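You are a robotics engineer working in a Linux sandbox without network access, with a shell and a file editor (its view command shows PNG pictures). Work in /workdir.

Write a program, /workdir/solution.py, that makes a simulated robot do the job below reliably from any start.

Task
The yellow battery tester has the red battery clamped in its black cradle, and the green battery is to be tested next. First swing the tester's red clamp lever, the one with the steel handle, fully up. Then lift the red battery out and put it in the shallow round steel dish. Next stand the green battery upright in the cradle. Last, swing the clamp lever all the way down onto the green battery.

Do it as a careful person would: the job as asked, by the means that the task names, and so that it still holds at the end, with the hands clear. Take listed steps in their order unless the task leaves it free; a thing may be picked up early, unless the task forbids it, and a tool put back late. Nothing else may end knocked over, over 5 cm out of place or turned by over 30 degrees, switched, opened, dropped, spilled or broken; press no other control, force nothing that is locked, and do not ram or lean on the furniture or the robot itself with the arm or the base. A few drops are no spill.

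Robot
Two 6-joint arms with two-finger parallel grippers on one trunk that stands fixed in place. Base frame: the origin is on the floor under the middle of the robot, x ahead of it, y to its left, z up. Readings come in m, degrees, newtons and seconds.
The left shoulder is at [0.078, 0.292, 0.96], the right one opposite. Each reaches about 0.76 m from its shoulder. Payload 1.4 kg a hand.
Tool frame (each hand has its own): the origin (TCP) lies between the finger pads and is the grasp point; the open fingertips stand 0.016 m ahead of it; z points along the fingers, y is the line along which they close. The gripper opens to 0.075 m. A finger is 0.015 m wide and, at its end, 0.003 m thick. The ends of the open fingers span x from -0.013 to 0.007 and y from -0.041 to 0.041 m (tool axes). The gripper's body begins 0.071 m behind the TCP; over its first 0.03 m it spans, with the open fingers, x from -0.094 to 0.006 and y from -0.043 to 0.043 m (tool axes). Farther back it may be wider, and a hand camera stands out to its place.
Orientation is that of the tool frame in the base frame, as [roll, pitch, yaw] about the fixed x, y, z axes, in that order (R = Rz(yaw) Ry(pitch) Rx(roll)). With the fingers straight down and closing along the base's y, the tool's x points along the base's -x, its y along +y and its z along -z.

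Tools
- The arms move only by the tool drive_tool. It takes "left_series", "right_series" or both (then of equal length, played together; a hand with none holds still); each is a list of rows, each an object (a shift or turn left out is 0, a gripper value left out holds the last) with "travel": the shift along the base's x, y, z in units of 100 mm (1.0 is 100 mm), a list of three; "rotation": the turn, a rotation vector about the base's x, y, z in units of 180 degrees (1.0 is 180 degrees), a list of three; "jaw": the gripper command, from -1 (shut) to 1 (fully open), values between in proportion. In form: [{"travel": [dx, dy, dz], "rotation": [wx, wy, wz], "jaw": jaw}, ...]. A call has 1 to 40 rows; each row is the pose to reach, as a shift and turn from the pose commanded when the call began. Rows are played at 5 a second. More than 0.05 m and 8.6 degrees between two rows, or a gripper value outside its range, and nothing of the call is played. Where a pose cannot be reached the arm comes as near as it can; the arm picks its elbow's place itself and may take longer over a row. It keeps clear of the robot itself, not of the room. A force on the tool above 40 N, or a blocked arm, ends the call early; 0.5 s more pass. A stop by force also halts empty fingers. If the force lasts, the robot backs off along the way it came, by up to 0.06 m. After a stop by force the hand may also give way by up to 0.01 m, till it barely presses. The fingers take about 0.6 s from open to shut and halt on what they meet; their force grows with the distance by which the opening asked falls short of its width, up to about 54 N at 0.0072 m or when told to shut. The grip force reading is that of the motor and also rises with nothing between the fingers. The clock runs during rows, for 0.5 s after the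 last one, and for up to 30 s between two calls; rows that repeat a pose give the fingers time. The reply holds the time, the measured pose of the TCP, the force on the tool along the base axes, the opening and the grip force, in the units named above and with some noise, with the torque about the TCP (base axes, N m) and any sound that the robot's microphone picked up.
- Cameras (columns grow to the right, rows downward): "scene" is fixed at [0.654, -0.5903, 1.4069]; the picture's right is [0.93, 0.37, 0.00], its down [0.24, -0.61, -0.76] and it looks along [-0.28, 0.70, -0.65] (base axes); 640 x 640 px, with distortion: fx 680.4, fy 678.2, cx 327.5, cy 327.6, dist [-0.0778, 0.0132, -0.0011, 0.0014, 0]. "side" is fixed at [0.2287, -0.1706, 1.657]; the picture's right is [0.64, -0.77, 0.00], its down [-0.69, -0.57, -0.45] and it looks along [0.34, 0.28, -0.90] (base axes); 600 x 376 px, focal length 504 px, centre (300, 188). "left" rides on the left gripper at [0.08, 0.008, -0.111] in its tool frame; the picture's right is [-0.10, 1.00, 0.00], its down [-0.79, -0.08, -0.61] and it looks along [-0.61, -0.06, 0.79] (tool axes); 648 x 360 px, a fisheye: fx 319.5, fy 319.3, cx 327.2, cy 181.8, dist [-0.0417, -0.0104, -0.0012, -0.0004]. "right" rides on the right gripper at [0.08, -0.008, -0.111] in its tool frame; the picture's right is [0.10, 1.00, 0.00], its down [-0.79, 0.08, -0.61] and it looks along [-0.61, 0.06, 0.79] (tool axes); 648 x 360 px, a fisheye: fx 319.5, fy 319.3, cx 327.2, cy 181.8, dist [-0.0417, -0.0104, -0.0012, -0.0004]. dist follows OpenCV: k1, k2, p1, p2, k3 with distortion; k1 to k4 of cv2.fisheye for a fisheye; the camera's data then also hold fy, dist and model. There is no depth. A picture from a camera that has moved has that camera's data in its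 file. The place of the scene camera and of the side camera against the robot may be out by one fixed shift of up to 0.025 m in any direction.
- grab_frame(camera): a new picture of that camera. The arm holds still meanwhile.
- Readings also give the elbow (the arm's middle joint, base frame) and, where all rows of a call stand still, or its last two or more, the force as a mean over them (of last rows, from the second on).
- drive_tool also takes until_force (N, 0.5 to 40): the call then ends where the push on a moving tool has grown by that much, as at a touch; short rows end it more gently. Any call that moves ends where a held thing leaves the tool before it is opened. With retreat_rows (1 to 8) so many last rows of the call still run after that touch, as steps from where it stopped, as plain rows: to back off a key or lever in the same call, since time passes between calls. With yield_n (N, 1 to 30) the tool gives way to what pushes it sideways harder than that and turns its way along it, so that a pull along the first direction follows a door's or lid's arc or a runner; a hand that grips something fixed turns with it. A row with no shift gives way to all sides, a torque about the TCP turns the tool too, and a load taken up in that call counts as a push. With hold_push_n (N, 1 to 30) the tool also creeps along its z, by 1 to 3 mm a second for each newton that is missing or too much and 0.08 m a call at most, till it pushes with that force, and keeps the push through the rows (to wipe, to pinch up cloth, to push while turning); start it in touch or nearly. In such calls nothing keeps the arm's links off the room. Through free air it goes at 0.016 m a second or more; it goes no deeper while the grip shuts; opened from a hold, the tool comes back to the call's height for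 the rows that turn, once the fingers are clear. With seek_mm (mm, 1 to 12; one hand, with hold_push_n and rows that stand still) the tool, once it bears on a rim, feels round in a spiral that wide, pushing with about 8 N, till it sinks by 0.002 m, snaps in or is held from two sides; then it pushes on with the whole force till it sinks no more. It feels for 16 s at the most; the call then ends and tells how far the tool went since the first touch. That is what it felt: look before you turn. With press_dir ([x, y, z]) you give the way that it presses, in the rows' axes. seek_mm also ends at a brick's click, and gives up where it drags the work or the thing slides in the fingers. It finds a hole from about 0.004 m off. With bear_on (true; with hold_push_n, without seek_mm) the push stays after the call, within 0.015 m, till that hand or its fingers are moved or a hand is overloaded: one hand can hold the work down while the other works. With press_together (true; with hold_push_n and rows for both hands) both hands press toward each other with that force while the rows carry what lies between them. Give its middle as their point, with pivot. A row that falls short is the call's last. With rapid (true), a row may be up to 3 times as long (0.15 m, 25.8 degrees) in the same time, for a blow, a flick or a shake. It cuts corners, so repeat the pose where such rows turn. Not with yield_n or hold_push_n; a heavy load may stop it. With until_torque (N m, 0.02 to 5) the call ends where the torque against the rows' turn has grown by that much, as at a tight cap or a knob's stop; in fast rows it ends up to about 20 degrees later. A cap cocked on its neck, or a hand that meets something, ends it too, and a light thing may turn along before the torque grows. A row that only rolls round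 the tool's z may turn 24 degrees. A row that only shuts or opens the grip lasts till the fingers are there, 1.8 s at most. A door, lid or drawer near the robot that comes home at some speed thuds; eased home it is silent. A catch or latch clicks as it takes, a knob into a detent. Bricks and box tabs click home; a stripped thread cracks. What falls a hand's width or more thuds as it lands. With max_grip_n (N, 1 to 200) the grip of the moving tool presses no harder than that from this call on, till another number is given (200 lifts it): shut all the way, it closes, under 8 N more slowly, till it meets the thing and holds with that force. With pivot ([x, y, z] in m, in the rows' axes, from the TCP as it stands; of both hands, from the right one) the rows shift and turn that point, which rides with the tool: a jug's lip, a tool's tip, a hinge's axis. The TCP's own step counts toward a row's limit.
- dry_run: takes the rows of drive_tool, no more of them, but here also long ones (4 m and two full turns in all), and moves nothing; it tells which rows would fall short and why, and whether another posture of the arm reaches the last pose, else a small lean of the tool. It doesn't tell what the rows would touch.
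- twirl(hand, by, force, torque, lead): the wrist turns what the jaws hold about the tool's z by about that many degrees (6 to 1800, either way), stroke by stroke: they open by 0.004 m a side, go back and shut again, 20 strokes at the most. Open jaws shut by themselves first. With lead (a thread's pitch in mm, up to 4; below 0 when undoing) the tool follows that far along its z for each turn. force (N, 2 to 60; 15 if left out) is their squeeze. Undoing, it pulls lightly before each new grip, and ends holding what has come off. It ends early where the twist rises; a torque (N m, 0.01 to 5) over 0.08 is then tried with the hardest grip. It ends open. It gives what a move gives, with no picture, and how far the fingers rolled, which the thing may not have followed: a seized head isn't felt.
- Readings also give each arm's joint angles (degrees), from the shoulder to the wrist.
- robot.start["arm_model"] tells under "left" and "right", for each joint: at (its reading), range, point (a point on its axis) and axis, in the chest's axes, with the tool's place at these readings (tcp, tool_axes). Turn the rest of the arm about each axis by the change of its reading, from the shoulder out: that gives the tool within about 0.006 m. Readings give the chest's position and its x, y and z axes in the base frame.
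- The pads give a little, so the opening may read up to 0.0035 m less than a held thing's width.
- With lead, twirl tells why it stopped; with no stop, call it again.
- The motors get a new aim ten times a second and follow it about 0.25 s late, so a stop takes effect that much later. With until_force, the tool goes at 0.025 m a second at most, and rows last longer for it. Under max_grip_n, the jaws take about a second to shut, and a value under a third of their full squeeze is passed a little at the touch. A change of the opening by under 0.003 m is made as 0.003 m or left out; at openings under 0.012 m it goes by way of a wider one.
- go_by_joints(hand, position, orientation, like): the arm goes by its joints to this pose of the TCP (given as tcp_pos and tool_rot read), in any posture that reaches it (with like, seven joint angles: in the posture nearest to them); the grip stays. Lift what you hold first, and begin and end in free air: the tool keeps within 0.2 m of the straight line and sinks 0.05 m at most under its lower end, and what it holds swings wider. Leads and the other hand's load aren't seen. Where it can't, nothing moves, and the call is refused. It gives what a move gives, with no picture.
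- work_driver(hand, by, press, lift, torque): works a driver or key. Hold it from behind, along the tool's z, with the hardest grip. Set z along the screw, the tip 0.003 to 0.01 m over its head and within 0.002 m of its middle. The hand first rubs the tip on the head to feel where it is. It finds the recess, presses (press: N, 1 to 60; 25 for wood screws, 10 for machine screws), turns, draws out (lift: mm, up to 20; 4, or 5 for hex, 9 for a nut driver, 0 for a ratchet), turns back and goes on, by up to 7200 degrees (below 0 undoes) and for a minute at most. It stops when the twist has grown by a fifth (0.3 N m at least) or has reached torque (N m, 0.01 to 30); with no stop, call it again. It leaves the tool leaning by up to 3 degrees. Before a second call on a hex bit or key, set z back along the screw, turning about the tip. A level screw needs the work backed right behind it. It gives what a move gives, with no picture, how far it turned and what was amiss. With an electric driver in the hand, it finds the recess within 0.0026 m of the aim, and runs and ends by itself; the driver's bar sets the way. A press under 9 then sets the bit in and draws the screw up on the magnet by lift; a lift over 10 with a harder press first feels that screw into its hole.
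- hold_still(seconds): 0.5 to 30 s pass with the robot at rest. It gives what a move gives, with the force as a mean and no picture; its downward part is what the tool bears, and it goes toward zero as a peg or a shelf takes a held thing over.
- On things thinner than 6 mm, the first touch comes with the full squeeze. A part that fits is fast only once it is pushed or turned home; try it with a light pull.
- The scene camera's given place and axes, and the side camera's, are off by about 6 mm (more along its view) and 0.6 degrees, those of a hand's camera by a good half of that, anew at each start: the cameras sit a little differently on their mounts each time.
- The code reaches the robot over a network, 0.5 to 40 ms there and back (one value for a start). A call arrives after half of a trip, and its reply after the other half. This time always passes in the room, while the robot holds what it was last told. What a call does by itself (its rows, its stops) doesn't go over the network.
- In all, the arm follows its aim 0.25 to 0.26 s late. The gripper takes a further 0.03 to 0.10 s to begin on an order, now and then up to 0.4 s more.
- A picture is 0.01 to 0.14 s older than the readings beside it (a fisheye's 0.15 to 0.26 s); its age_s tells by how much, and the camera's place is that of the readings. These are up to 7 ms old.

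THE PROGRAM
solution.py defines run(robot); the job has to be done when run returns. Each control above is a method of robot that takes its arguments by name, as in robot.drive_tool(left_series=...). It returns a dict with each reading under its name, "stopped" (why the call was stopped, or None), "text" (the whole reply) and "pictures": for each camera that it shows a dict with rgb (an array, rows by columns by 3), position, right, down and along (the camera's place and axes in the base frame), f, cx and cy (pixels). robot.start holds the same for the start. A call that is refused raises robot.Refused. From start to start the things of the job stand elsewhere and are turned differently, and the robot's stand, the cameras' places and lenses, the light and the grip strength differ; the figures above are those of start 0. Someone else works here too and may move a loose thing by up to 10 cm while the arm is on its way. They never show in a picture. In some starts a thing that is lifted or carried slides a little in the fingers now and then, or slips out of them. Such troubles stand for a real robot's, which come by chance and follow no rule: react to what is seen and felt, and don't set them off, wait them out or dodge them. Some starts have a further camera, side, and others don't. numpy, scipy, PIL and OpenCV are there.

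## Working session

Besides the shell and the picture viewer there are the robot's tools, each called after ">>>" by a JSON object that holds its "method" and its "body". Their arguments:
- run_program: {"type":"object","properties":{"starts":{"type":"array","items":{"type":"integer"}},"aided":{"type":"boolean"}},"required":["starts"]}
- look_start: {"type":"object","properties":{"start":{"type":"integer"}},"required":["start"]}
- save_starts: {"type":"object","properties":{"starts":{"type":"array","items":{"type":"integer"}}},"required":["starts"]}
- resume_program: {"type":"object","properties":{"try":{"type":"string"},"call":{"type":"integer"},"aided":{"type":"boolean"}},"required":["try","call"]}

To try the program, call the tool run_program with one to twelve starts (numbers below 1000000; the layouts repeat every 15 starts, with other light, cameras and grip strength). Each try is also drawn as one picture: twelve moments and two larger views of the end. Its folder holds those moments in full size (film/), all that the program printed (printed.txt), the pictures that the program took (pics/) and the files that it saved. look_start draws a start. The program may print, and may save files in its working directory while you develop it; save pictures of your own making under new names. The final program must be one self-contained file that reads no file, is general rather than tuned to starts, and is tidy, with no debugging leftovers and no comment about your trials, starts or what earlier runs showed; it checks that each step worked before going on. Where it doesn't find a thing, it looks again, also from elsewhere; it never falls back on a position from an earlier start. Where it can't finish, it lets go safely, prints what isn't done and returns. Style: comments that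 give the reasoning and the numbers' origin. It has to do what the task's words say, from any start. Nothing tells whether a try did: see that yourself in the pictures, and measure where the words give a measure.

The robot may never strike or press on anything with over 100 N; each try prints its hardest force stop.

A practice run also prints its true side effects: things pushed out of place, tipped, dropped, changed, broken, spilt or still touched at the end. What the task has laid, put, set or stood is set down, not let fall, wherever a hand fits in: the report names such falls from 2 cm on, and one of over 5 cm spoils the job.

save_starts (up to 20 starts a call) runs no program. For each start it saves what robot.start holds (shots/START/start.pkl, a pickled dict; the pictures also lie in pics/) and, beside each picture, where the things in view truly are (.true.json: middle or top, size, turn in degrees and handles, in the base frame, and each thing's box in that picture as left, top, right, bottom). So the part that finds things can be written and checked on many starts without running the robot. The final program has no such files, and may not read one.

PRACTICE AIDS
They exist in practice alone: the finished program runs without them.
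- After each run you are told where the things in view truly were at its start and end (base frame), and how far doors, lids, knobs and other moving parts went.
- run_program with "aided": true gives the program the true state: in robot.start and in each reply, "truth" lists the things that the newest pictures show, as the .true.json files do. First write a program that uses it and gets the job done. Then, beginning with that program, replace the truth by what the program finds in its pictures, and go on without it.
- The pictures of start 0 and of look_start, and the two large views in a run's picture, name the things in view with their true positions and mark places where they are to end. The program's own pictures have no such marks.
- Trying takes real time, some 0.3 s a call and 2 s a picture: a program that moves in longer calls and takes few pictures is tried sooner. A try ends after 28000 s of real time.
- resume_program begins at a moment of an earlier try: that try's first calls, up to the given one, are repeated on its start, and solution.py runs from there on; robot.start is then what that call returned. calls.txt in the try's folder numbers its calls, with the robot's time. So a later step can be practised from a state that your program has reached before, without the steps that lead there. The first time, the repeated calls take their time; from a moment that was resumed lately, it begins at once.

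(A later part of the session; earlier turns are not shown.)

```bash
cd /workdir && cat parts/30_view.py parts/40_find.py
```

```text
# ---------------------------------------------------------------- pictures


class View:
    """One picture with its lens, its place and a map of each paint's strength."""

    def __init__(self, picture):
        self.rgb = np.asarray(picture["rgb"], np.float32)
        axes = np.array([picture["right"], picture["down"], picture["along"]], float).T
        self.T = pose(picture["position"], Rotation.from_matrix(axes).as_matrix())
        self.f = np.array([picture["f"], picture.get("fy", picture["f"])], float)
        self.centre = np.array([picture["cx"], picture["cy"]], float)
        self.fisheye = picture.get("model") == "fisheye"
        self.dist = np.array(picture.get("dist", np.zeros(5)), float)
        self.size = np.array(self.rgb.shape[1::-1])
        self.blockers = []  # (solids, pose) of what is known to stand in the way

        # Most of the room is grey, so the middling colour of the paler pixels is the cast.
        flat = self.rgb[::4, ::4].reshape(-1, 3)
        top = flat.max(1)
        pale = flat[(top > 50) & (top < 245) & (flat.min(1) > 0.6 * top)]
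        if len(pale) > 100:
            self.rgb = self.rgb / np.median(pale / pale.mean(1, keepdims=True), axis=0).astype(np.float32)
        r, g, b = np.moveaxis(cv2.GaussianBlur(self.rgb, (0, 0), 0.6), 2, 0)
        top = np.maximum(np.maximum(r, g), b)
        self.grey = (r + g + b) / 3
        # Differences of channels are linear in a blurred edge's mix, which keeps the edge in place.
        self.paint = {"yellow": np.minimum(r, g) - b, "red": r - np.maximum(g, b),
                      "green": g - np.maximum(r, b), "dark": -self.grey}
        self.mask = {"yellow": (self.paint["yellow"] > 0.33 * top + 5) & (g > 0.68 * r) & (g < 1.1 * r),
                     "red": self.paint["red"] > 0.36 * top + 5,
                     "green": self.paint["green"] > 0.15 * top + 4}

    def pixels(self, points):
        """Pixels of points given in the camera's axes."""
        x, y, z = np.moveaxis(points, -1, 0)
        k = self.dist
        if self.fisheye:
            r = np.hypot(x, y) + 1e-12
            t = np.minimum(np.arctan2(r, z), 1.5)
            s = t * (1 + t**2 * (k[0] + t**2 * (k[1] + t**2 * (k[2] + t**2 * k[3])))) / r
            u, v = s * x, s * y
        else:
            z = np.maximum(z, 0.5 * np.hypot(x, y) + 1e-9)  # the lens formula folds back far outside
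            x, y = x / z, y / z
            r2 = x * x + y * y
            s = 1 + r2 * (k[0] + r2 * (k[1] + r2 * k[4]))
            u = s * x + 2 * k[2] * x * y + k[3] * (r2 + 2 * x * x)
            v = s * y + k[2] * (r2 + 2 * y * y) + 2 * k[3] * x * y
        return np.stack([u, v], -1) * self.f + self.centre

    def rays(self, pixels):
        """Directions of pixels in the camera's axes."""
        K = np.array([[self.f[0], 0, self.centre[0]], [0, self.f[1], self.centre[1]], [0, 0, 1]])
        undistort = cv2.fisheye.undistortPoints if self.fisheye else cv2.undistortPoints
        flat = undistort(np.asarray(pixels, float).reshape(-1, 1, 2), K, self.dist).reshape(-1, 2)
        return unit(np.c_[flat, np.ones(len(flat))])

    def project(self, points):
        return self.pixels(apply(inv(self.T), points))

    def on_level(self, pixel, height):
        """Where a pixel's ray comes down to that height, or None if it doesn't."""
        ray = self.T[:3, :3] @ self.rays(pixel)[0]
        reach = (height - self.T[2, 3]) / min(ray[2], -1e-9)
        return self.T[:3, 3] + reach * ray if 0.03 < reach < 2.5 else None

    def inside(self, pixels, margin=2):
        ok = ((pixels >= margin) & (pixels <= self.size - 1 - margin)).all(-1)
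        if self.fisheye:  # the lens's circle ends at about one focal length from the centre
            ok &= np.linalg.norm((pixels - self.centre) / self.f, axis=-1) < 0.98
        return ok

    def first_hit(self, placed, pixels):
        """For each pixel the index of the nearest of these (solid, pose) pairs; -1 for none."""
        rays = self.rays(pixels) @ self.T[:3, :3].T
        nearest, index = np.full(len(rays), np.inf), np.full(len(rays), -1)
        for i, (solid, T) in enumerate(placed):
            depth = solid.depth(apply(inv(T), self.T[:3, 3]), rays @ T[:3, :3])
            index[depth < nearest] = i
            nearest = np.minimum(nearest, depth)
        return index

    def scene(self, solids, T, others=()):
        return [(s, P) for group, P in [(solids, T), *others, *self.blockers] for s in group]

    def outline(self, solid, T, spacing):
        """Points on a solid's outline: ends of their edge, share along it, pixels, outward normals."""
        corners = apply(inv(self.T) @ T, solid.corners)
        if corners[:, 2].min() < 0.004:
            return None
        a = cv2.convexHull((1000 * corners[:, :2] / corners[:, 2:]).astype(np.float32), returnPoints=False)[:, 0]
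        b = np.roll(a, -1)
        ends = np.r_[0, np.cumsum(np.linalg.norm(self.pixels(corners[b]) - self.pixels(corners[a]), axis=1))]
        along = np.arange(spacing / 2, min(ends[-1], 3000), spacing)
        if len(along) < 3:
            return None
        k = np.searchsorted(ends, along) - 1
        share = ((along - ends[k]) / (ends[k + 1] - ends[k]))[:, None]
        a, b = a[k], b[k]
        points = corners[a] + share * (corners[b] - corners[a])
        pixels = self.pixels(points)
        tangent = unit(self.pixels(points + 1e-4 * unit(corners[b] - corners[a])) - pixels)
        return a, b, share, pixels, np.c_[tangent[:, 1], -tangent[:, 0]]

    def edges(self, solids, T, others=(), spacing=3.0):
        """The paint edges that a thing at T would show: points on it, normals, and the paint inside."""
        placed = self.scene(solids, T, others)
        paints = np.array([s.paint for s, _ in placed] + ["room"])
        rows = []
        for i, solid in enumerate(solids):
            line = self.outline(solid, T, spacing) if solid.paint != "unknown" else None
            if line is not None:
                a, b, share, pixels, normals = line
                points = solid.corners[a] + share * (solid.corners[b] - solid.corners[a])
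                rows.append(np.c_[np.full(len(a), i), points, pixels, normals][self.inside(pixels, 4)])
        rows = np.vstack(rows) if rows else np.zeros((0, 8))
        if len(rows) == 0:
            return np.zeros((0, 3)), np.zeros((0, 2)), np.array([], str)
        own, points, pixels, normals = rows[:, 0].astype(int), rows[:, 1:4], rows[:, 4:6], rows[:, 6:8]
        probes = np.vstack([pixels + d * normals for d in (-2.5, -0.7, 0.7, 2.5)])
        hits = self.first_hit(placed, probes).reshape(4, -1)
        deep, inner, outer, far = paints[hits]
        inner_shows, outer_shows = np.isin(inner, PAINTS), np.isin(outer, PAINTS)
        keep = (hits[1] == own) & (inner != outer) & (deep == inner) & (far == outer) & (outer != "unknown")
        keep &= inner_shows | outer_shows
        normals = np.where(inner_shows[:, None], normals, -normals)
        return points[keep], normals[keep], np.where(inner_shows, inner, outer)[keep]

    def find_edges(self, pixels, normals, paints, reach):
        """Offsets along the normals at which each paint ends, and which of them were found."""
        steps = np.arange(-reach - 3, reach + 3.01, 0.5)
        where = pixels[:, None] + steps[None, :, None] * normals[:, None]
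        offsets, found = np.zeros(len(pixels)), np.zeros(len(pixels), bool)
        for paint in set(paints):
            k = np.flatnonzero(paints == paint)
            at = [where[k, :, 1], where[k, :, 0]]
            fall = -gaussian_filter1d(map_coordinates(self.paint[paint], at, order=1, mode="nearest"),
                                      1.4, axis=1, order=1)
            peaks = (fall[:, 6:-6] >= np.maximum(fall[:, 5:-7], fall[:, 7:-5])) & (fall[:, 6:-6] > 1.2)
            worth = peaks * fall[:, 6:-6] * np.exp(-0.5 * (steps[6:-6] / reach) ** 2)
            if paint in self.mask:  # the paint must show just inside, and should be gone just outside
                shown = map_coordinates(self.mask[paint].astype(np.float32), at, order=1, mode="nearest")
                worth *= (np.maximum(shown[:, 3:-9], shown[:, 1:-11]) > 0.3) * (1.25 - shown[:, 11:-1])
            j, n = worth.argmax(1) + 6, np.arange(len(k))
            before, peak, after = fall[n, j - 1], fall[n, j], fall[n, j + 1]
            bend = np.minimum(before - 2 * peak + after, -1e-6)
            offsets[k] = steps[j] + 0.5 * np.clip(0.5 * (before - after) / bend, -1, 1)
            found[k] = worth.max(1) > 0
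        return offsets, found

    def fit(self, solids, guess, slack, others=(), reaches=(14, 10, 7, 5, 3, 3, 2, 2), start=None, spacing=3.0):
        """Pose near `guess` at which a thing's paint edges lie on those of the picture.

        slack: how far the guess may be out, along (m) and about (degrees) the thing's own axes.
        Returns the pose, the share of its edges that are matched, and their number.
        """
        slack = np.r_[slack[:3], np.radians(slack[3:])]
        T = guess if start is None else start
        share = count = 0
        for reach in reaches:
            points, normals, paints = self.edges(solids, T, others, spacing)
            if len(points) < 8:
                return T, 0.0, 0
            pixels = self.project(apply(T, points))
            offsets, found = self.find_edges(pixels, normals, paints, reach)
            nudges = [pose(d[:3], spin(d[3:])) for d in 1e-5 * np.eye(6)]
            J = np.stack([((self.project(apply(T @ N, points)) - pixels) * normals).sum(1) / 1e-5
                          for N in nudges], 1)
            astray = inv(guess) @ T
            astray = np.r_[astray[:3, 3], spin_of(astray[:3, :3])]
            step, scale = np.zeros(6), max(0.7, reach / 4)
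            for _ in range(6):
                # Neighbouring points err together, so each counts as if it were 2 px uncertain.
                weight = found / (1 + ((offsets - J @ step) / scale) ** 2) / max(2.0, scale) ** 2
                step = np.linalg.solve(J.T @ (J * weight[:, None]) + np.diag(slack ** -2),
                                       J.T @ (weight * offsets) - astray / slack ** 2)
            T = T @ pose(step[:3], spin(step[3:]))
            count = int((found & (np.abs(offsets - J @ step) < 1.3)).sum())
            share = count / len(points)
        return T, share, count

    def draw(self, solids, T, others):
        """The paint that the camera would see about a thing: its box in the picture, paints, and which are its own."""
        lines = [line[3] for line in (self.outline(s, T, 4.0) for s in solids) if line is not None]
        if not lines:
            return None
        low = np.clip(np.vstack(lines).min(0) - 6, 0, self.size).astype(int)
        high = np.clip(np.vstack(lines).max(0) + 7, 0, self.size).astype(int)
        if (high - low).min() < 8:
            return None
        stride = max(1, int(np.sqrt(np.prod(high - low) / 1500)))
        u, v = np.meshgrid(np.arange(low[0], high[0], stride), np.arange(low[1], high[1], stride))
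        placed = self.scene(solids, T, others)
        hits = self.first_hit(placed, np.c_[u.ravel(), v.ravel()] + (stride - 1) / 2).reshape(u.shape)
        hits = hits.repeat(stride, 0).repeat(stride, 1)[:high[1] - low[1], :high[0] - low[0]]
        paints = np.array([s.paint for s, _ in placed] + ["room"])[hits]
        return np.s_[low[1]:high[1], low[0]:high[0]], paints, (hits >= 0) & (hits < len(solids))

    def agreement(self, solids, T, others=()):
        """From 0 to 1: how well the patches of paint of a thing at T cover those in the picture."""
        drawing = self.draw(solids, T, others)
        if drawing is None:
            return 0.0
        box, paints, own = drawing
        both = either = 0
        for paint in {s.paint for s in solids} & set(self.mask):
            mine, seen = own & (paints == paint), self.mask[paint][box]
            both += (mine & seen).sum()
            either += (mine | (seen & (paints != paint) & (paints != "unknown"))).sum()
        return both / (either + 10)

    def slide(self, solids, T, reach, others=()):
        """Moves a thing across the picture, by up to `reach` pixels, to where its paint is seen."""
        drawing = self.draw(solids, T, others)
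        if drawing is None or drawing[2].sum() < 20:
            return T
        (rows, columns), paints, own = drawing
        score = np.zeros((2 * reach + 1,) * 2, np.float32)
        for paint in {s.paint for s in solids} & set(self.mask):
            stencil = np.select([own & (paints == paint), (paints == paint) | (paints == "unknown")], [1, 0], -0.7)
            seen = np.pad(self.mask[paint], reach)[rows.start:rows.stop + 2 * reach,
                                                   columns.start:columns.stop + 2 * reach]
            score += cv2.matchTemplate(seen.astype(np.float32), stencil.astype(np.float32), cv2.TM_CCORR)
        away = np.hypot(*np.mgrid[-reach:reach + 1, -reach:reach + 1]) / reach
        dv, du = np.unravel_index((score * (1 - 0.15 * away) - away).argmax(), score.shape)
        middle = np.argwhere(own).mean(0)[::-1] + (columns.start, rows.start)
        before, after = self.rays([middle, middle + (du - reach, dv - reach)]) @ self.T[:3, :3].T
        return shifted(T, (after - before) * np.linalg.norm(T[:3, 3] - self.T[:3, 3]))

    def locate(self, solids, guess, slack, others=(), reach=40, spacing=3.0):
        """Like fit, for a guess that may be `reach` pixels out; the best of several beginnings."""
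        tries = [self.fit(solids, guess, slack, others, (6, 4, 3, 2, 2), spacing=spacing)]
        if tries[0][1] < 0.9:
            near = self.slide(solids, guess, reach, others)
            sight = near[:3, 3] - self.T[:3, 3]
            for farther in (0, 0.08, -0.08):
                tries.append(self.fit(solids, guess, slack, others, start=shifted(near, farther * sight),
                                      spacing=spacing))
                if tries[-1][1] > 0.85:
                    break
        return max(tries, key=lambda t: t[1] * t[2])

    def cover(self, others):
        """A mask of the pixels that these things and the blockers take up."""
        mask = np.zeros(self.grey.shape, np.uint8)
        for solid, T in self.scene([], None, others):
            line = self.outline(solid, T, 3.0)
            if line is not None:
                cv2.fillPoly(mask, [line[3].round().astype(np.int32)], 1)
        return cv2.dilate(mask, np.ones((5, 5), np.uint8))


# ---------------------------------------------------------------- finding things

WORK_AREA = np.array([[0.18, -0.6], [0.86, 0.6]])  # the part of the bench that the arms reach


def in_work_area(point):
    return point is not None and (WORK_AREA[0] < point[:2]).all() and (point[:2] < WORK_AREA[1]).all()


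def blobs(view, paint, height, smallest, largest):
    """Patches of a paint with about the right area (m^2), as points at that height over the bench."""
    mask = cv2.morphologyEx(view.mask[paint].astype(np.uint8), cv2.MORPH_CLOSE, np.ones((3, 3), np.uint8))
    _, _, stats, centres = cv2.connectedComponentsWithStats(mask)
    for pixels, centre in zip(stats[1:, cv2.CC_STAT_AREA], centres[1:]):
        point = view.on_level(centre, BENCH + height) if pixels > 40 and view.inside(centre) else None
        if in_work_area(point):
            if smallest < pixels * (np.linalg.norm(point - view.T[:3, 3]) / view.f[0]) ** 2 < largest:
                yield centre, point


def upright(T):
    """The same place and heading, standing on the bench."""
    return pose((T[0, 3], T[1, 3], BENCH), turn("z", bearing(T[:3, 0])))


def tester_parts(tester, angle, cell=None):
    """What stands on the tester, as (solids, pose) pairs."""
    parts = [(LEVER, lever_pose(tester, angle))]
    if cell:
        parts.append((CELL[cell], seat(tester)))
    return parts


def seat(tester):
    """The pose of a battery that stands in the cradle."""
    return tester @ pose((0, 0, CRADLE_FLOOR + CELL_LENGTH / 2))


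def find_tester(view, angle, cell, slack):
    """The tester at any place and heading in one view: (pose, matched edge points), or None."""
    best = None
    for _, point in blobs(view, "yellow", 0.02, 0.002, 0.03):
        guesses = []
        for yaw in range(-180, 180, 15):
            T = pose(rotation=turn("z", yaw))
            T = upright(shifted(T, point - apply(T, TESTER_MIDDLE)))
            T = view.slide(TESTER, T, 30, tester_parts(T, angle, cell))
            guesses.append((view.agreement(TESTER, T, tester_parts(T, angle, cell)), T))
        for _, T in sorted(guesses, key=lambda guess: -guess[0])[:3]:
            for reaches in ((12, 9, 7, 5), (5, 3, 2, 2)):  # what stands on it moves along between rounds
                T, share, count = view.fit(TESTER, upright(T), slack, tester_parts(T, angle, cell), reaches, T)
            if share > 0.7 and count > 50 and (best is None or count * share > best[0]):
                best = (count * share, T, count)
    return best and best[1:]


def find_lever(view, tester, others):
    """The lever's angle and its merit, or None: its red plate is fitted with only the hinge free."""
    slack = [0.0006] * 3 + [0.3, 30, 0.3]
    likely = sorted(range(0, 110, 6), key=lambda a: -view.agreement(LEVER, lever_pose(tester, a), others))[:3]
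    fits = [view.fit(LEVER, lever_pose(tester, a), slack, others, (6, 4, 3, 2, 2), spacing=1.5) for a in likely]
    T, share, count = max(fits, key=lambda fit: fit[1] * fit[2])
    along = tester[:3, :3].T @ T[:3, 0]
    return (np.degrees(np.arctan2(-along[2], along[0])), share) if share > 0.6 and count > 12 else None


def cell_pose(middle, axis):
    side = unit(np.cross(axis, (1, 0, 0) if abs(axis[2]) > 0.7 else UP))
    return pose(middle, np.c_[np.cross(side, axis), side, axis])


def fit_cell(view, paint, guess, others, shift=0.012, lean=3.0, reach=40):
    """A battery near a guess: (pose, merit from 0 to 1), or None."""
    T, share, count = view.locate(CELL[paint], guess, [shift] * 3 + [lean, lean, 1], others, reach, spacing=2.0)
    merit = share * view.agreement(CELL[paint], T, others)
    return (T, merit) if share > 0.65 and count > 18 and merit > 0.5 else None


def find_cells(view, paint, others):
    """Every battery of that paint in one view, standing or lying: a list of (pose, merit)."""
    found = []
    for pixel, _ in blobs(view, paint, 0.025, 0.0002, 0.005):
        guesses = []
        for height, axis in [(CELL_LENGTH / 2, UP)] + [(CELL_RADIUS, turn("z", a)[:, 0]) for a in range(0, 180, 20)]:
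            middle = view.on_level(pixel, BENCH + height)
            if middle is not None:
                T = view.slide(CELL[paint], cell_pose(middle, axis), 25, others)
                guesses.append((view.agreement(CELL[paint], T, others), T))
        best = sorted(guesses[1:], key=lambda guess: -guess[0])[:2]
        fits = [fit_cell(view, paint, T, others, lean=3.0 if T[2, 2] > 0.7 else 8.0, reach=15)
                for agreement, T in guesses[:1] + best if agreement > 0.4]
        if any(fits):
            found.append(max(filter(None, fits), key=lambda fit: fit[1]))
    return found


def ring_scores(view, xs, ys, radius, height, hidden):
    """For each place on a level grid, how much of a circle about it lies on edges that run its way."""
    grid = np.stack([*np.meshgrid(xs, ys), np.full((len(ys), len(xs)), height)], -1)
    pixels = view.project(grid).astype(np.float32)
    grey = np.log(cv2.GaussianBlur(view.grey, (0, 0), 0.7) + 25)
    du, dv = (cv2.remap(cv2.Sobel(grey, cv2.CV_32F, *d) / 8, pixels, None, cv2.INTER_LINEAR) for d in ((1, 0), (0, 1)))
    by_y, by_x = np.gradient(pixels, axis=(0, 1))
    slope = (du * by_x[..., 0] + dv * by_x[..., 1]) + 1j * (du * by_y[..., 0] + dv * by_y[..., 1])
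    shown = view.inside(pixels) & (cv2.remap(hidden, pixels, None, cv2.INTER_NEAREST) == 0)
    # With doubled angles, bright and dark edges count alike and the bench's straight slots cancel out.
    edge = shown * np.minimum(np.hypot(du, dv) / 0.025, 1) * np.exp(2j * np.angle(slope))
    cell = xs[1] - xs[0]
    n = int(radius / cell) + 4
    y, x = np.mgrid[-n:n + 1, -n:n + 1] * cell
    ring = np.exp(-0.5 * ((np.hypot(x, y) - radius) / 0.0013) ** 2)
    ring /= ring.sum()

    def around(values, kernel):
        return cv2.filter2D(values.astype(np.float32), -1, kernel.astype(np.float32), borderType=cv2.BORDER_CONSTANT)

    twice = 2 * np.arctan2(y, x)
    total = around(edge.real, ring * np.cos(twice)) + around(edge.imag, ring * np.sin(twice))
    return total / np.maximum(around(shown, ring), 0.7)


def find_dish(view, others, area=WORK_AREA, rises=(0.0,)):
    """The middle of the dish's underside and its score: the best match of its rim and its floor's edge."""
    xs, ys = (np.arange(low - 0.065, high + 0.065, 0.0015) for low, high in area.T)
    hidden = view.cover(others)
    best = (None, 0.0)
    for rise in rises:
        score = (0.6 * ring_scores(view, xs, ys, DISH_RIM, BENCH + rise + DISH_HEIGHT, hidden)
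                 + 0.4 * ring_scores(view, xs, ys, DISH_BASE, BENCH + rise + DISH_FLOOR, hidden))
        j, i = np.unravel_index(score.argmax(), score.shape)
        if score[j, i] > best[1]:
            best = (np.array([xs[i], ys[j], BENCH + rise]), float(score[j, i]))
    return best
```

```bash
cd /workdir && cat parts/50_hand.py parts/60_bench.py
```

```text
# ---------------------------------------------------------------- the arms

WIDEST = 0.075  # the jaws' full opening
JOINTS = [0, 1, 3, 4, 5, 6]  # the third of the seven readings is no joint
# From the joints' lag behind their command: N m per radian under load, and the lag that friction leaves.
STIFFNESS = np.array([80.0, 80.0, 80.0, 10.0, 10.0, 10.0])
FRICTION_LAG = np.radians([0.22, 0.65, 0.55, 0.42, 0.4, 0.35])
MOST_STRAIN = np.radians(7.5)  # at about 10 degrees behind its command a joint counts as blocked


class Trouble(Exception):
    """A step didn't work; the text says what was seen."""


class Arm:
    """The joints of one arm, from the robot's own model."""

    def __init__(self, model, chest):
        self.at = np.radians(model["at"])[JOINTS]
        self.low, self.high = np.radians(model["range"])[JOINTS].T
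        self.points = apply(chest, model["point"])[JOINTS]
        self.axes = unit(np.array(model["axis"])[JOINTS] @ chest[:3, :3].T)
        self.tool = chest @ pose(model["tcp"], Rotation.from_matrix(np.transpose(model["tool_axes"])).as_matrix())

    def forward(self, angles):
        """Tool poses and Jacobians for rows of joint angles."""
        T = np.tile(np.eye(4), (len(angles), 1, 1))
        points, axes = [], []
        for k in range(6):
            points.append(T[:, :3, :3] @ self.points[k] + T[:, :3, 3])
            axes.append(T[:, :3, :3] @ self.axes[k])
            joint = np.tile(np.eye(4), (len(angles), 1, 1))
            joint[:, :3, :3] = spin(np.outer(angles[:, k] - self.at[k], self.axes[k]))
            joint[:, :3, 3] = self.points[k] - joint[:, :3, :3] @ self.points[k]
            T = T @ joint
        T = T @ self.tool
        points, axes = np.stack(points, 2), np.stack(axes, 2)
        return T, np.concatenate([np.cross(axes, T[:, :3, 3:] - points, axis=1), axes], 1)

    def inverse(self, poses):
        """Joint angles for these poses, and the degrees that each has to spare (below 0: out of reach)."""
        poses = np.asarray(poses)
        angles = np.tile(np.radians([0.0, 45, 60, 50, 90, 0]), (len(poses), 1))  # elbow up, wrist straight
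        heading = np.arctan2(*(poses[:, :2, 3] - self.points[0, :2]).T[::-1])
        angles[:, 0] = heading * self.axes[0, 2]
        weight = np.array([1, 1, 1, 0.2, 0.2, 0.2])
        for _ in range(40):
            T, J = self.forward(angles)
            error = weight * np.c_[poses[:, :3, 3] - T[:, :3, 3],
                                   spin_of(poses[:, :3, :3] @ T[:, :3, :3].transpose(0, 2, 1))]
            if np.abs(error).max() < 1e-5:
                break
            Jt = (J * weight[:, None]).transpose(0, 2, 1)
            step = np.linalg.solve(Jt @ Jt.transpose(0, 2, 1) + 2e-5 * np.eye(6), Jt @ error[..., None])[..., 0]
            step *= np.minimum(1, 0.35 / (np.abs(step).max(1, keepdims=True) + 1e-12))
            angles = np.clip(angles + step, self.low - 0.1, self.high + 0.1)
        spare = np.degrees(np.minimum(angles - self.low, self.high - angles))
        spare[:, 2] = (spare[:, 2] - 8) / 2.5  # near its stretch the elbow buys little reach per degree
        return angles, np.where(np.abs(error).max(1) < 5e-4, spare.min(1), -10.0)


def between(start, waypoints, step):
    """Poses on straight lines through the waypoints, at most `step` and 5 degrees apart."""
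    poses = []
    for end in waypoints:
        shift, rotation = gap(start, end)
        n = int(np.ceil(max(1, np.linalg.norm(shift) / step, np.degrees(np.linalg.norm(rotation)) / 5)))
        poses += [pose(start[:3, 3] + shift * i / n, spin(rotation * i / n) @ start[:3, :3]) for i in range(1, n + 1)]
        start = end
    return poses


class Hand:
    """One arm with its gripper and camera.

    The readings are some millimetres and degrees out. `offset` and `twist`, measured with the hand's
    camera, turn them into the pose that the tool really has among the things on the bench.
    """

    def __init__(self, robot, side):
        self.robot, self.side, self.reply = robot, side, robot.start
        self.arm = Arm(robot.start["arm_model"][side],
                       pose(robot.start["chest position"], np.transpose(robot.start["chest axes"])))
        self.offset, self.twist, self.located = np.zeros(3), np.eye(3), False
        self.mount, self.mount_known = inv(self.reading) @ View(robot.start["pictures"][side]).T, False
        self.friction = np.array([-FRICTION_LAG, FRICTION_LAG])  # each joint's lag going down and going up
        self.lag = np.zeros(6)  # how far friction keeps each joint behind its command
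        self.strain = np.zeros(6)  # how much further the command leads because the hand bears on something
        self.other = None
        self.gripping = False
        self.carrying = None  # the paint of the battery in the jaws
        self.cell = np.eye(4)  # and its pose in the tool's frame

    def value(self, name):
        return np.array(self.reply[f"{self.side}_{name}"], float)

    @property
    def reading(self):
        return pose(self.value("tcp_pos"), turn("xyz", self.value("tool_rot")))

    @property
    def pose(self):
        return shifted(self.reading @ pose(rotation=self.twist), self.offset)

    @property
    def position(self):
        return self.pose[:3, 3]

    @property
    def opening(self):
        return float(self.value("opening"))

    def correct(self, true_pose):
        read = self.reading
        self.offset, self.twist = true_pose[:3, 3] - read[:3, 3], read[:3, :3].T @ true_pose[:3, :3]
        self.located = True

    def solve(self, poses):
        return self.arm.inverse([shifted(T, -self.offset) @ pose(rotation=self.twist.T) for T in poses])

    def spare(self, poses):
        return self.solve(poses)[1]

    def sweep(self, start, end):
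        """Poses from one to the other with the joints turning evenly, which keeps them within their limits."""
        first, last = self.solve([start, end])[0]
        n = int(np.abs(last - first).max() / np.radians(8)) + 2
        poses = self.arm.forward(np.linspace(first, last, n + 1)[1:-1])[0]
        return [shifted(T @ pose(rotation=self.twist), self.offset) for T in poses] + [end]

    def calibrate(self, view):
        """Finds the camera's true place on the hand from the outline of the open fingers."""
        view.T, view.blockers = self.pose @ self.mount, []
        fingers = gripper(self.opening, "dark")
        slack = [0.004] * 3 + [0.3] * 3  # the stated error of the mount
        fits = [view.fit(fingers, self.pose, slack, reaches=(reach, 12, 8, 6, 4, 3, 2, 2)) for reach in (12, 24)]
        T, share, _ = max(fits, key=lambda fit: fit[1])
        if share > 0.75:
            self.mount, self.mount_known = inv(T) @ view.T, True

    def see(self, picture=None):
        """A view through this hand's camera; the picture lags, so the hand must have come to rest."""
        view = View(picture or self.robot.grab_frame(camera=self.side)["pictures"][self.side])
        if not self.mount_known and self.opening > 0.06:
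            self.calibrate(view)
        view.T, view.blockers = self.pose @ self.mount, [(gripper(max(self.opening, 0.001)), self.pose)]
        return view

    def send(self, steps, opening=None, **options):
        """Plays (shift, rotation vector) rows, each counted from the present command."""
        jaw = {} if opening is None else {"jaw": float(np.clip(2 * opening / WIDEST - 1, -1, 1))}
        rows = [{"travel": (10 * d).tolist(), "rotation": (w / np.pi).tolist(), **jaw} for d, w in steps]
        self.reply = self.robot.drive_tool(**{f"{self.side}_series": rows}, **options)
        if self.reply["stopped"]:  # a stop takes both arms' commands back to where they are
            for hand in (self, self.other):
                hand.reply, hand.lag, hand.strain = self.reply, np.zeros(6), np.zeros(6)
        if self.carrying and self.opening < 1.4 * CELL_RADIUS:
            paint, self.carrying = self.carrying, None
            raise Trouble(f"the {paint} battery left the fingers")
        if self.reply["stopped"] or "out of reach" in self.reply["text"]:
            raise Trouble(f"the {self.side} arm didn't finish a move ({self.reply['stopped'] or 'out of reach'})")

    def grip(self, force=200):
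        """Shuts the jaws with no more than that force; returns the width of what they hold."""
        self.gripping = True
        self.send([(np.zeros(3), np.zeros(3))] * 3, 0.0, max_grip_n=force)
        return self.opening

    def release(self):
        """Takes the strain off, and opens the jaws by 13 mm a side."""
        self.relax()
        self.gripping, self.carrying = False, None
        self.send([(np.zeros(3), np.zeros(3))] * 3, self.opening + 0.026, max_grip_n=200)

    def move(self, *waypoints, step=0.015, touching=False, push=None, twist=(0, 0, 0), opening=None):
        """Moves through the waypoints, each joint's command leading by its friction.

        touching: what the hand falls short is remembered as strain, to be taken back by a later push.
        push: the force to end with, which the soft joints give only if their commands lead by its torque.
        """
        poses = between(self.pose, waypoints, step)
        angles, spare = self.solve([self.pose] + poses)
        if spare[1:].min() < min(spare[0], 0) - 1.5:
            raise Trouble(f"the {self.side} arm can't reach there")
        strain = self.strain
        if push is not None:
            strain = self.arm.forward(angles[-1:])[1][0].T @ np.r_[push, twist] / STIFFNESS
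            strain *= min(1, MOST_STRAIN / (np.abs(strain).max() + 1e-9))
        commands, lag = [angles[0] + self.lag + self.strain], self.lag
        for i in range(1, len(angles)):
            # A joint that hardly has to move isn't pushed through its friction, or it would hunt.
            heed = np.clip((angles[i] - angles[i - 1]) / np.radians(0.06), -1, 1)
            lag = lag + np.abs(heed) * (np.where(heed > 0, self.friction[1], self.friction[0]) - lag)
            commands.append(angles[i] + lag + self.strain + (strain - self.strain) * i / len(poses))
        commanded = self.arm.forward(np.array(commands))[0]
        # Rows beyond the robot's limit of 0.05 m are split; a change of push gets short ones.
        rows = [row for a, b in zip(commanded, commanded[1:])
                for row in between(a, [b], 0.045 if push is None else 0.008)]
        base = commanded[0]
        for i in range(0, len(rows), 39):
            part = rows[i:i + 39]
            self.send([gap(base, row) for row in part + part[-1:]], opening)
            base = part[-1]
        behind = commands[-1] - strain - self.solve([self.pose])[0][0]
        self.lag = np.clip(behind, *self.friction) if touching else behind
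        self.strain = strain + behind - self.lag
        if not touching and push is None:  # friction differs by start and by load, so it is learnt on the way
            limits = np.array([[-3.0, -0.1], [0.1, 3.0]])[..., None] * FRICTION_LAG
            for known, (low, high) in zip(self.friction, limits):
                known += 0.6 * (np.abs(lag - known) < 0.1 * FRICTION_LAG) * (np.clip(behind, low, high) - known)

    def go(self, *waypoints, within=0.002, **options):
        """Moves in free air, and takes out what is left of the error at the end."""
        self.move(*waypoints, **options)
        for _ in range(4):
            shift, rotation = gap(self.pose, waypoints[-1])
            if np.linalg.norm(shift) < within and np.linalg.norm(rotation) < np.radians(2):
                break
            self.move(waypoints[-1], step=0.006)

    def relax(self):
        """Takes the command back to where the hand is, so that it doesn't jump when it lets go."""
        if self.strain.any():
            self.move(self.pose, push=np.zeros(3))


# ---------------------------------------------------------------- what is known about the bench


class Bench:
    """Where the things are, in a frame that the first sight of the tester fixes."""

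    def __init__(self, hands):
        self.hands = hands
        self.tester = None
        self.angle = 0.0  # of the lever
        self.cells = {"red": None, "green": None}
        self.dish = None

    def cell(self, paint):
        holder = next((hand for hand in self.hands if hand.carrying == paint), None)
        return holder.pose @ holder.cell if holder else self.cells[paint]

    def loose(self, paint):
        return self.cells[paint] is not None and all(hand.carrying != paint for hand in self.hands)

    def seated(self, paint):
        """Whether that battery stands in the cradle; on its rim it would be 12 mm higher."""
        if not self.loose(paint):
            return False
        T, home = self.cells[paint], seat(self.tester)
        return apart(T[:3, 3], home[:3, 3]) < 0.01 and abs(T[2, 3] - home[2, 3]) < 0.007 and lean(T) < 10

    def in_dish(self, paint):
        return (self.loose(paint) and self.dish is not None
                and apart(self.cells[paint][:3, 3], self.dish) < DISH_BASE - 0.005)

    def grounded(self, view, T):
        """A battery seen from afar, moved along the line of sight till it rests on the bench or in the dish."""
        floor = DISH_FLOOR if self.dish is not None and apart(T[:3, 3], self.dish) < DISH_BASE else 0
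        sight = T[:3, 3] - view.T[:3, 3]
        height = BENCH + floor + (CELL_LENGTH / 2 if abs(T[2, 2]) > 0.7 else CELL_RADIUS)
        return shifted(T, sight * np.clip((height - T[2, 3]) / min(sight[2], -1e-6), -0.05, 0.05))

    def move_tester(self, T):
        if self.tester is None:  # till it is looked for, the red battery is taken to be where the task says
            self.tester, self.cells["red"] = T, seat(T)
        for paint in self.cells:
            if self.seated(paint):
                self.cells[paint] = T @ inv(self.tester) @ self.cells[paint]
        self.tester = T

    def things(self, *but):
        """The painted things, other than those named, as (solids, pose) pairs."""
        if self.tester is None:
            return []
        things = {"tester": (TESTER, self.tester), "lever": (LEVER, lever_pose(self.tester, self.angle))}
        things.update({paint: (CELL[paint], self.cell(paint)) for paint in self.cells})
        return [thing for name, thing in things.items() if name not in but and thing[1] is not None]

    def obstacles(self, *but):
        """Points all over the known things that aren't in a hand."""
        things = self.things(*but, *(hand.carrying for hand in self.hands))
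        points = [apply(T, solid.cloud) for solids, T in things for solid in solids]
        if self.dish is not None:
            points.append(DISH_WALL + self.dish)
        return np.vstack(points + [np.full((1, 3), 9.0)])


def clearance(solids, poses, obstacles, floor=BENCH):
    """The least room between solids at these poses and the obstacles or the bench."""
    least = np.inf
    for T in poses:
        points = apply(inv(T), obstacles)
        points = points[np.linalg.norm(points, axis=1) < 0.26]
        for solid in solids:
            least = min(least, apply(T, solid.corners)[:, 2].min() - floor, solid.distance(points).min(initial=np.inf))
    return least


def hand_solids(opening):
    return gripper(opening)[1:] + HAND_BODY


def rest_pose(cell, place, yaw, standing):
    """The tool's pose, heading `yaw`, at which a battery held at `cell` stands or lies on `place`."""
    axis = cell[:3, 2]
    tilt = np.degrees(np.arctan2(-axis[0], -axis[2]))
    R = aim(tilt if standing else tilt % 180 - 90, yaw)
    axis = R @ axis
    R = spin(np.cross(axis, UP if standing else unit(axis * (1, 1, 0)))) @ R
    return with_point(R, cell[:3, 3], place + UP * (CELL_LENGTH / 2 if standing else CELL_RADIUS))
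```

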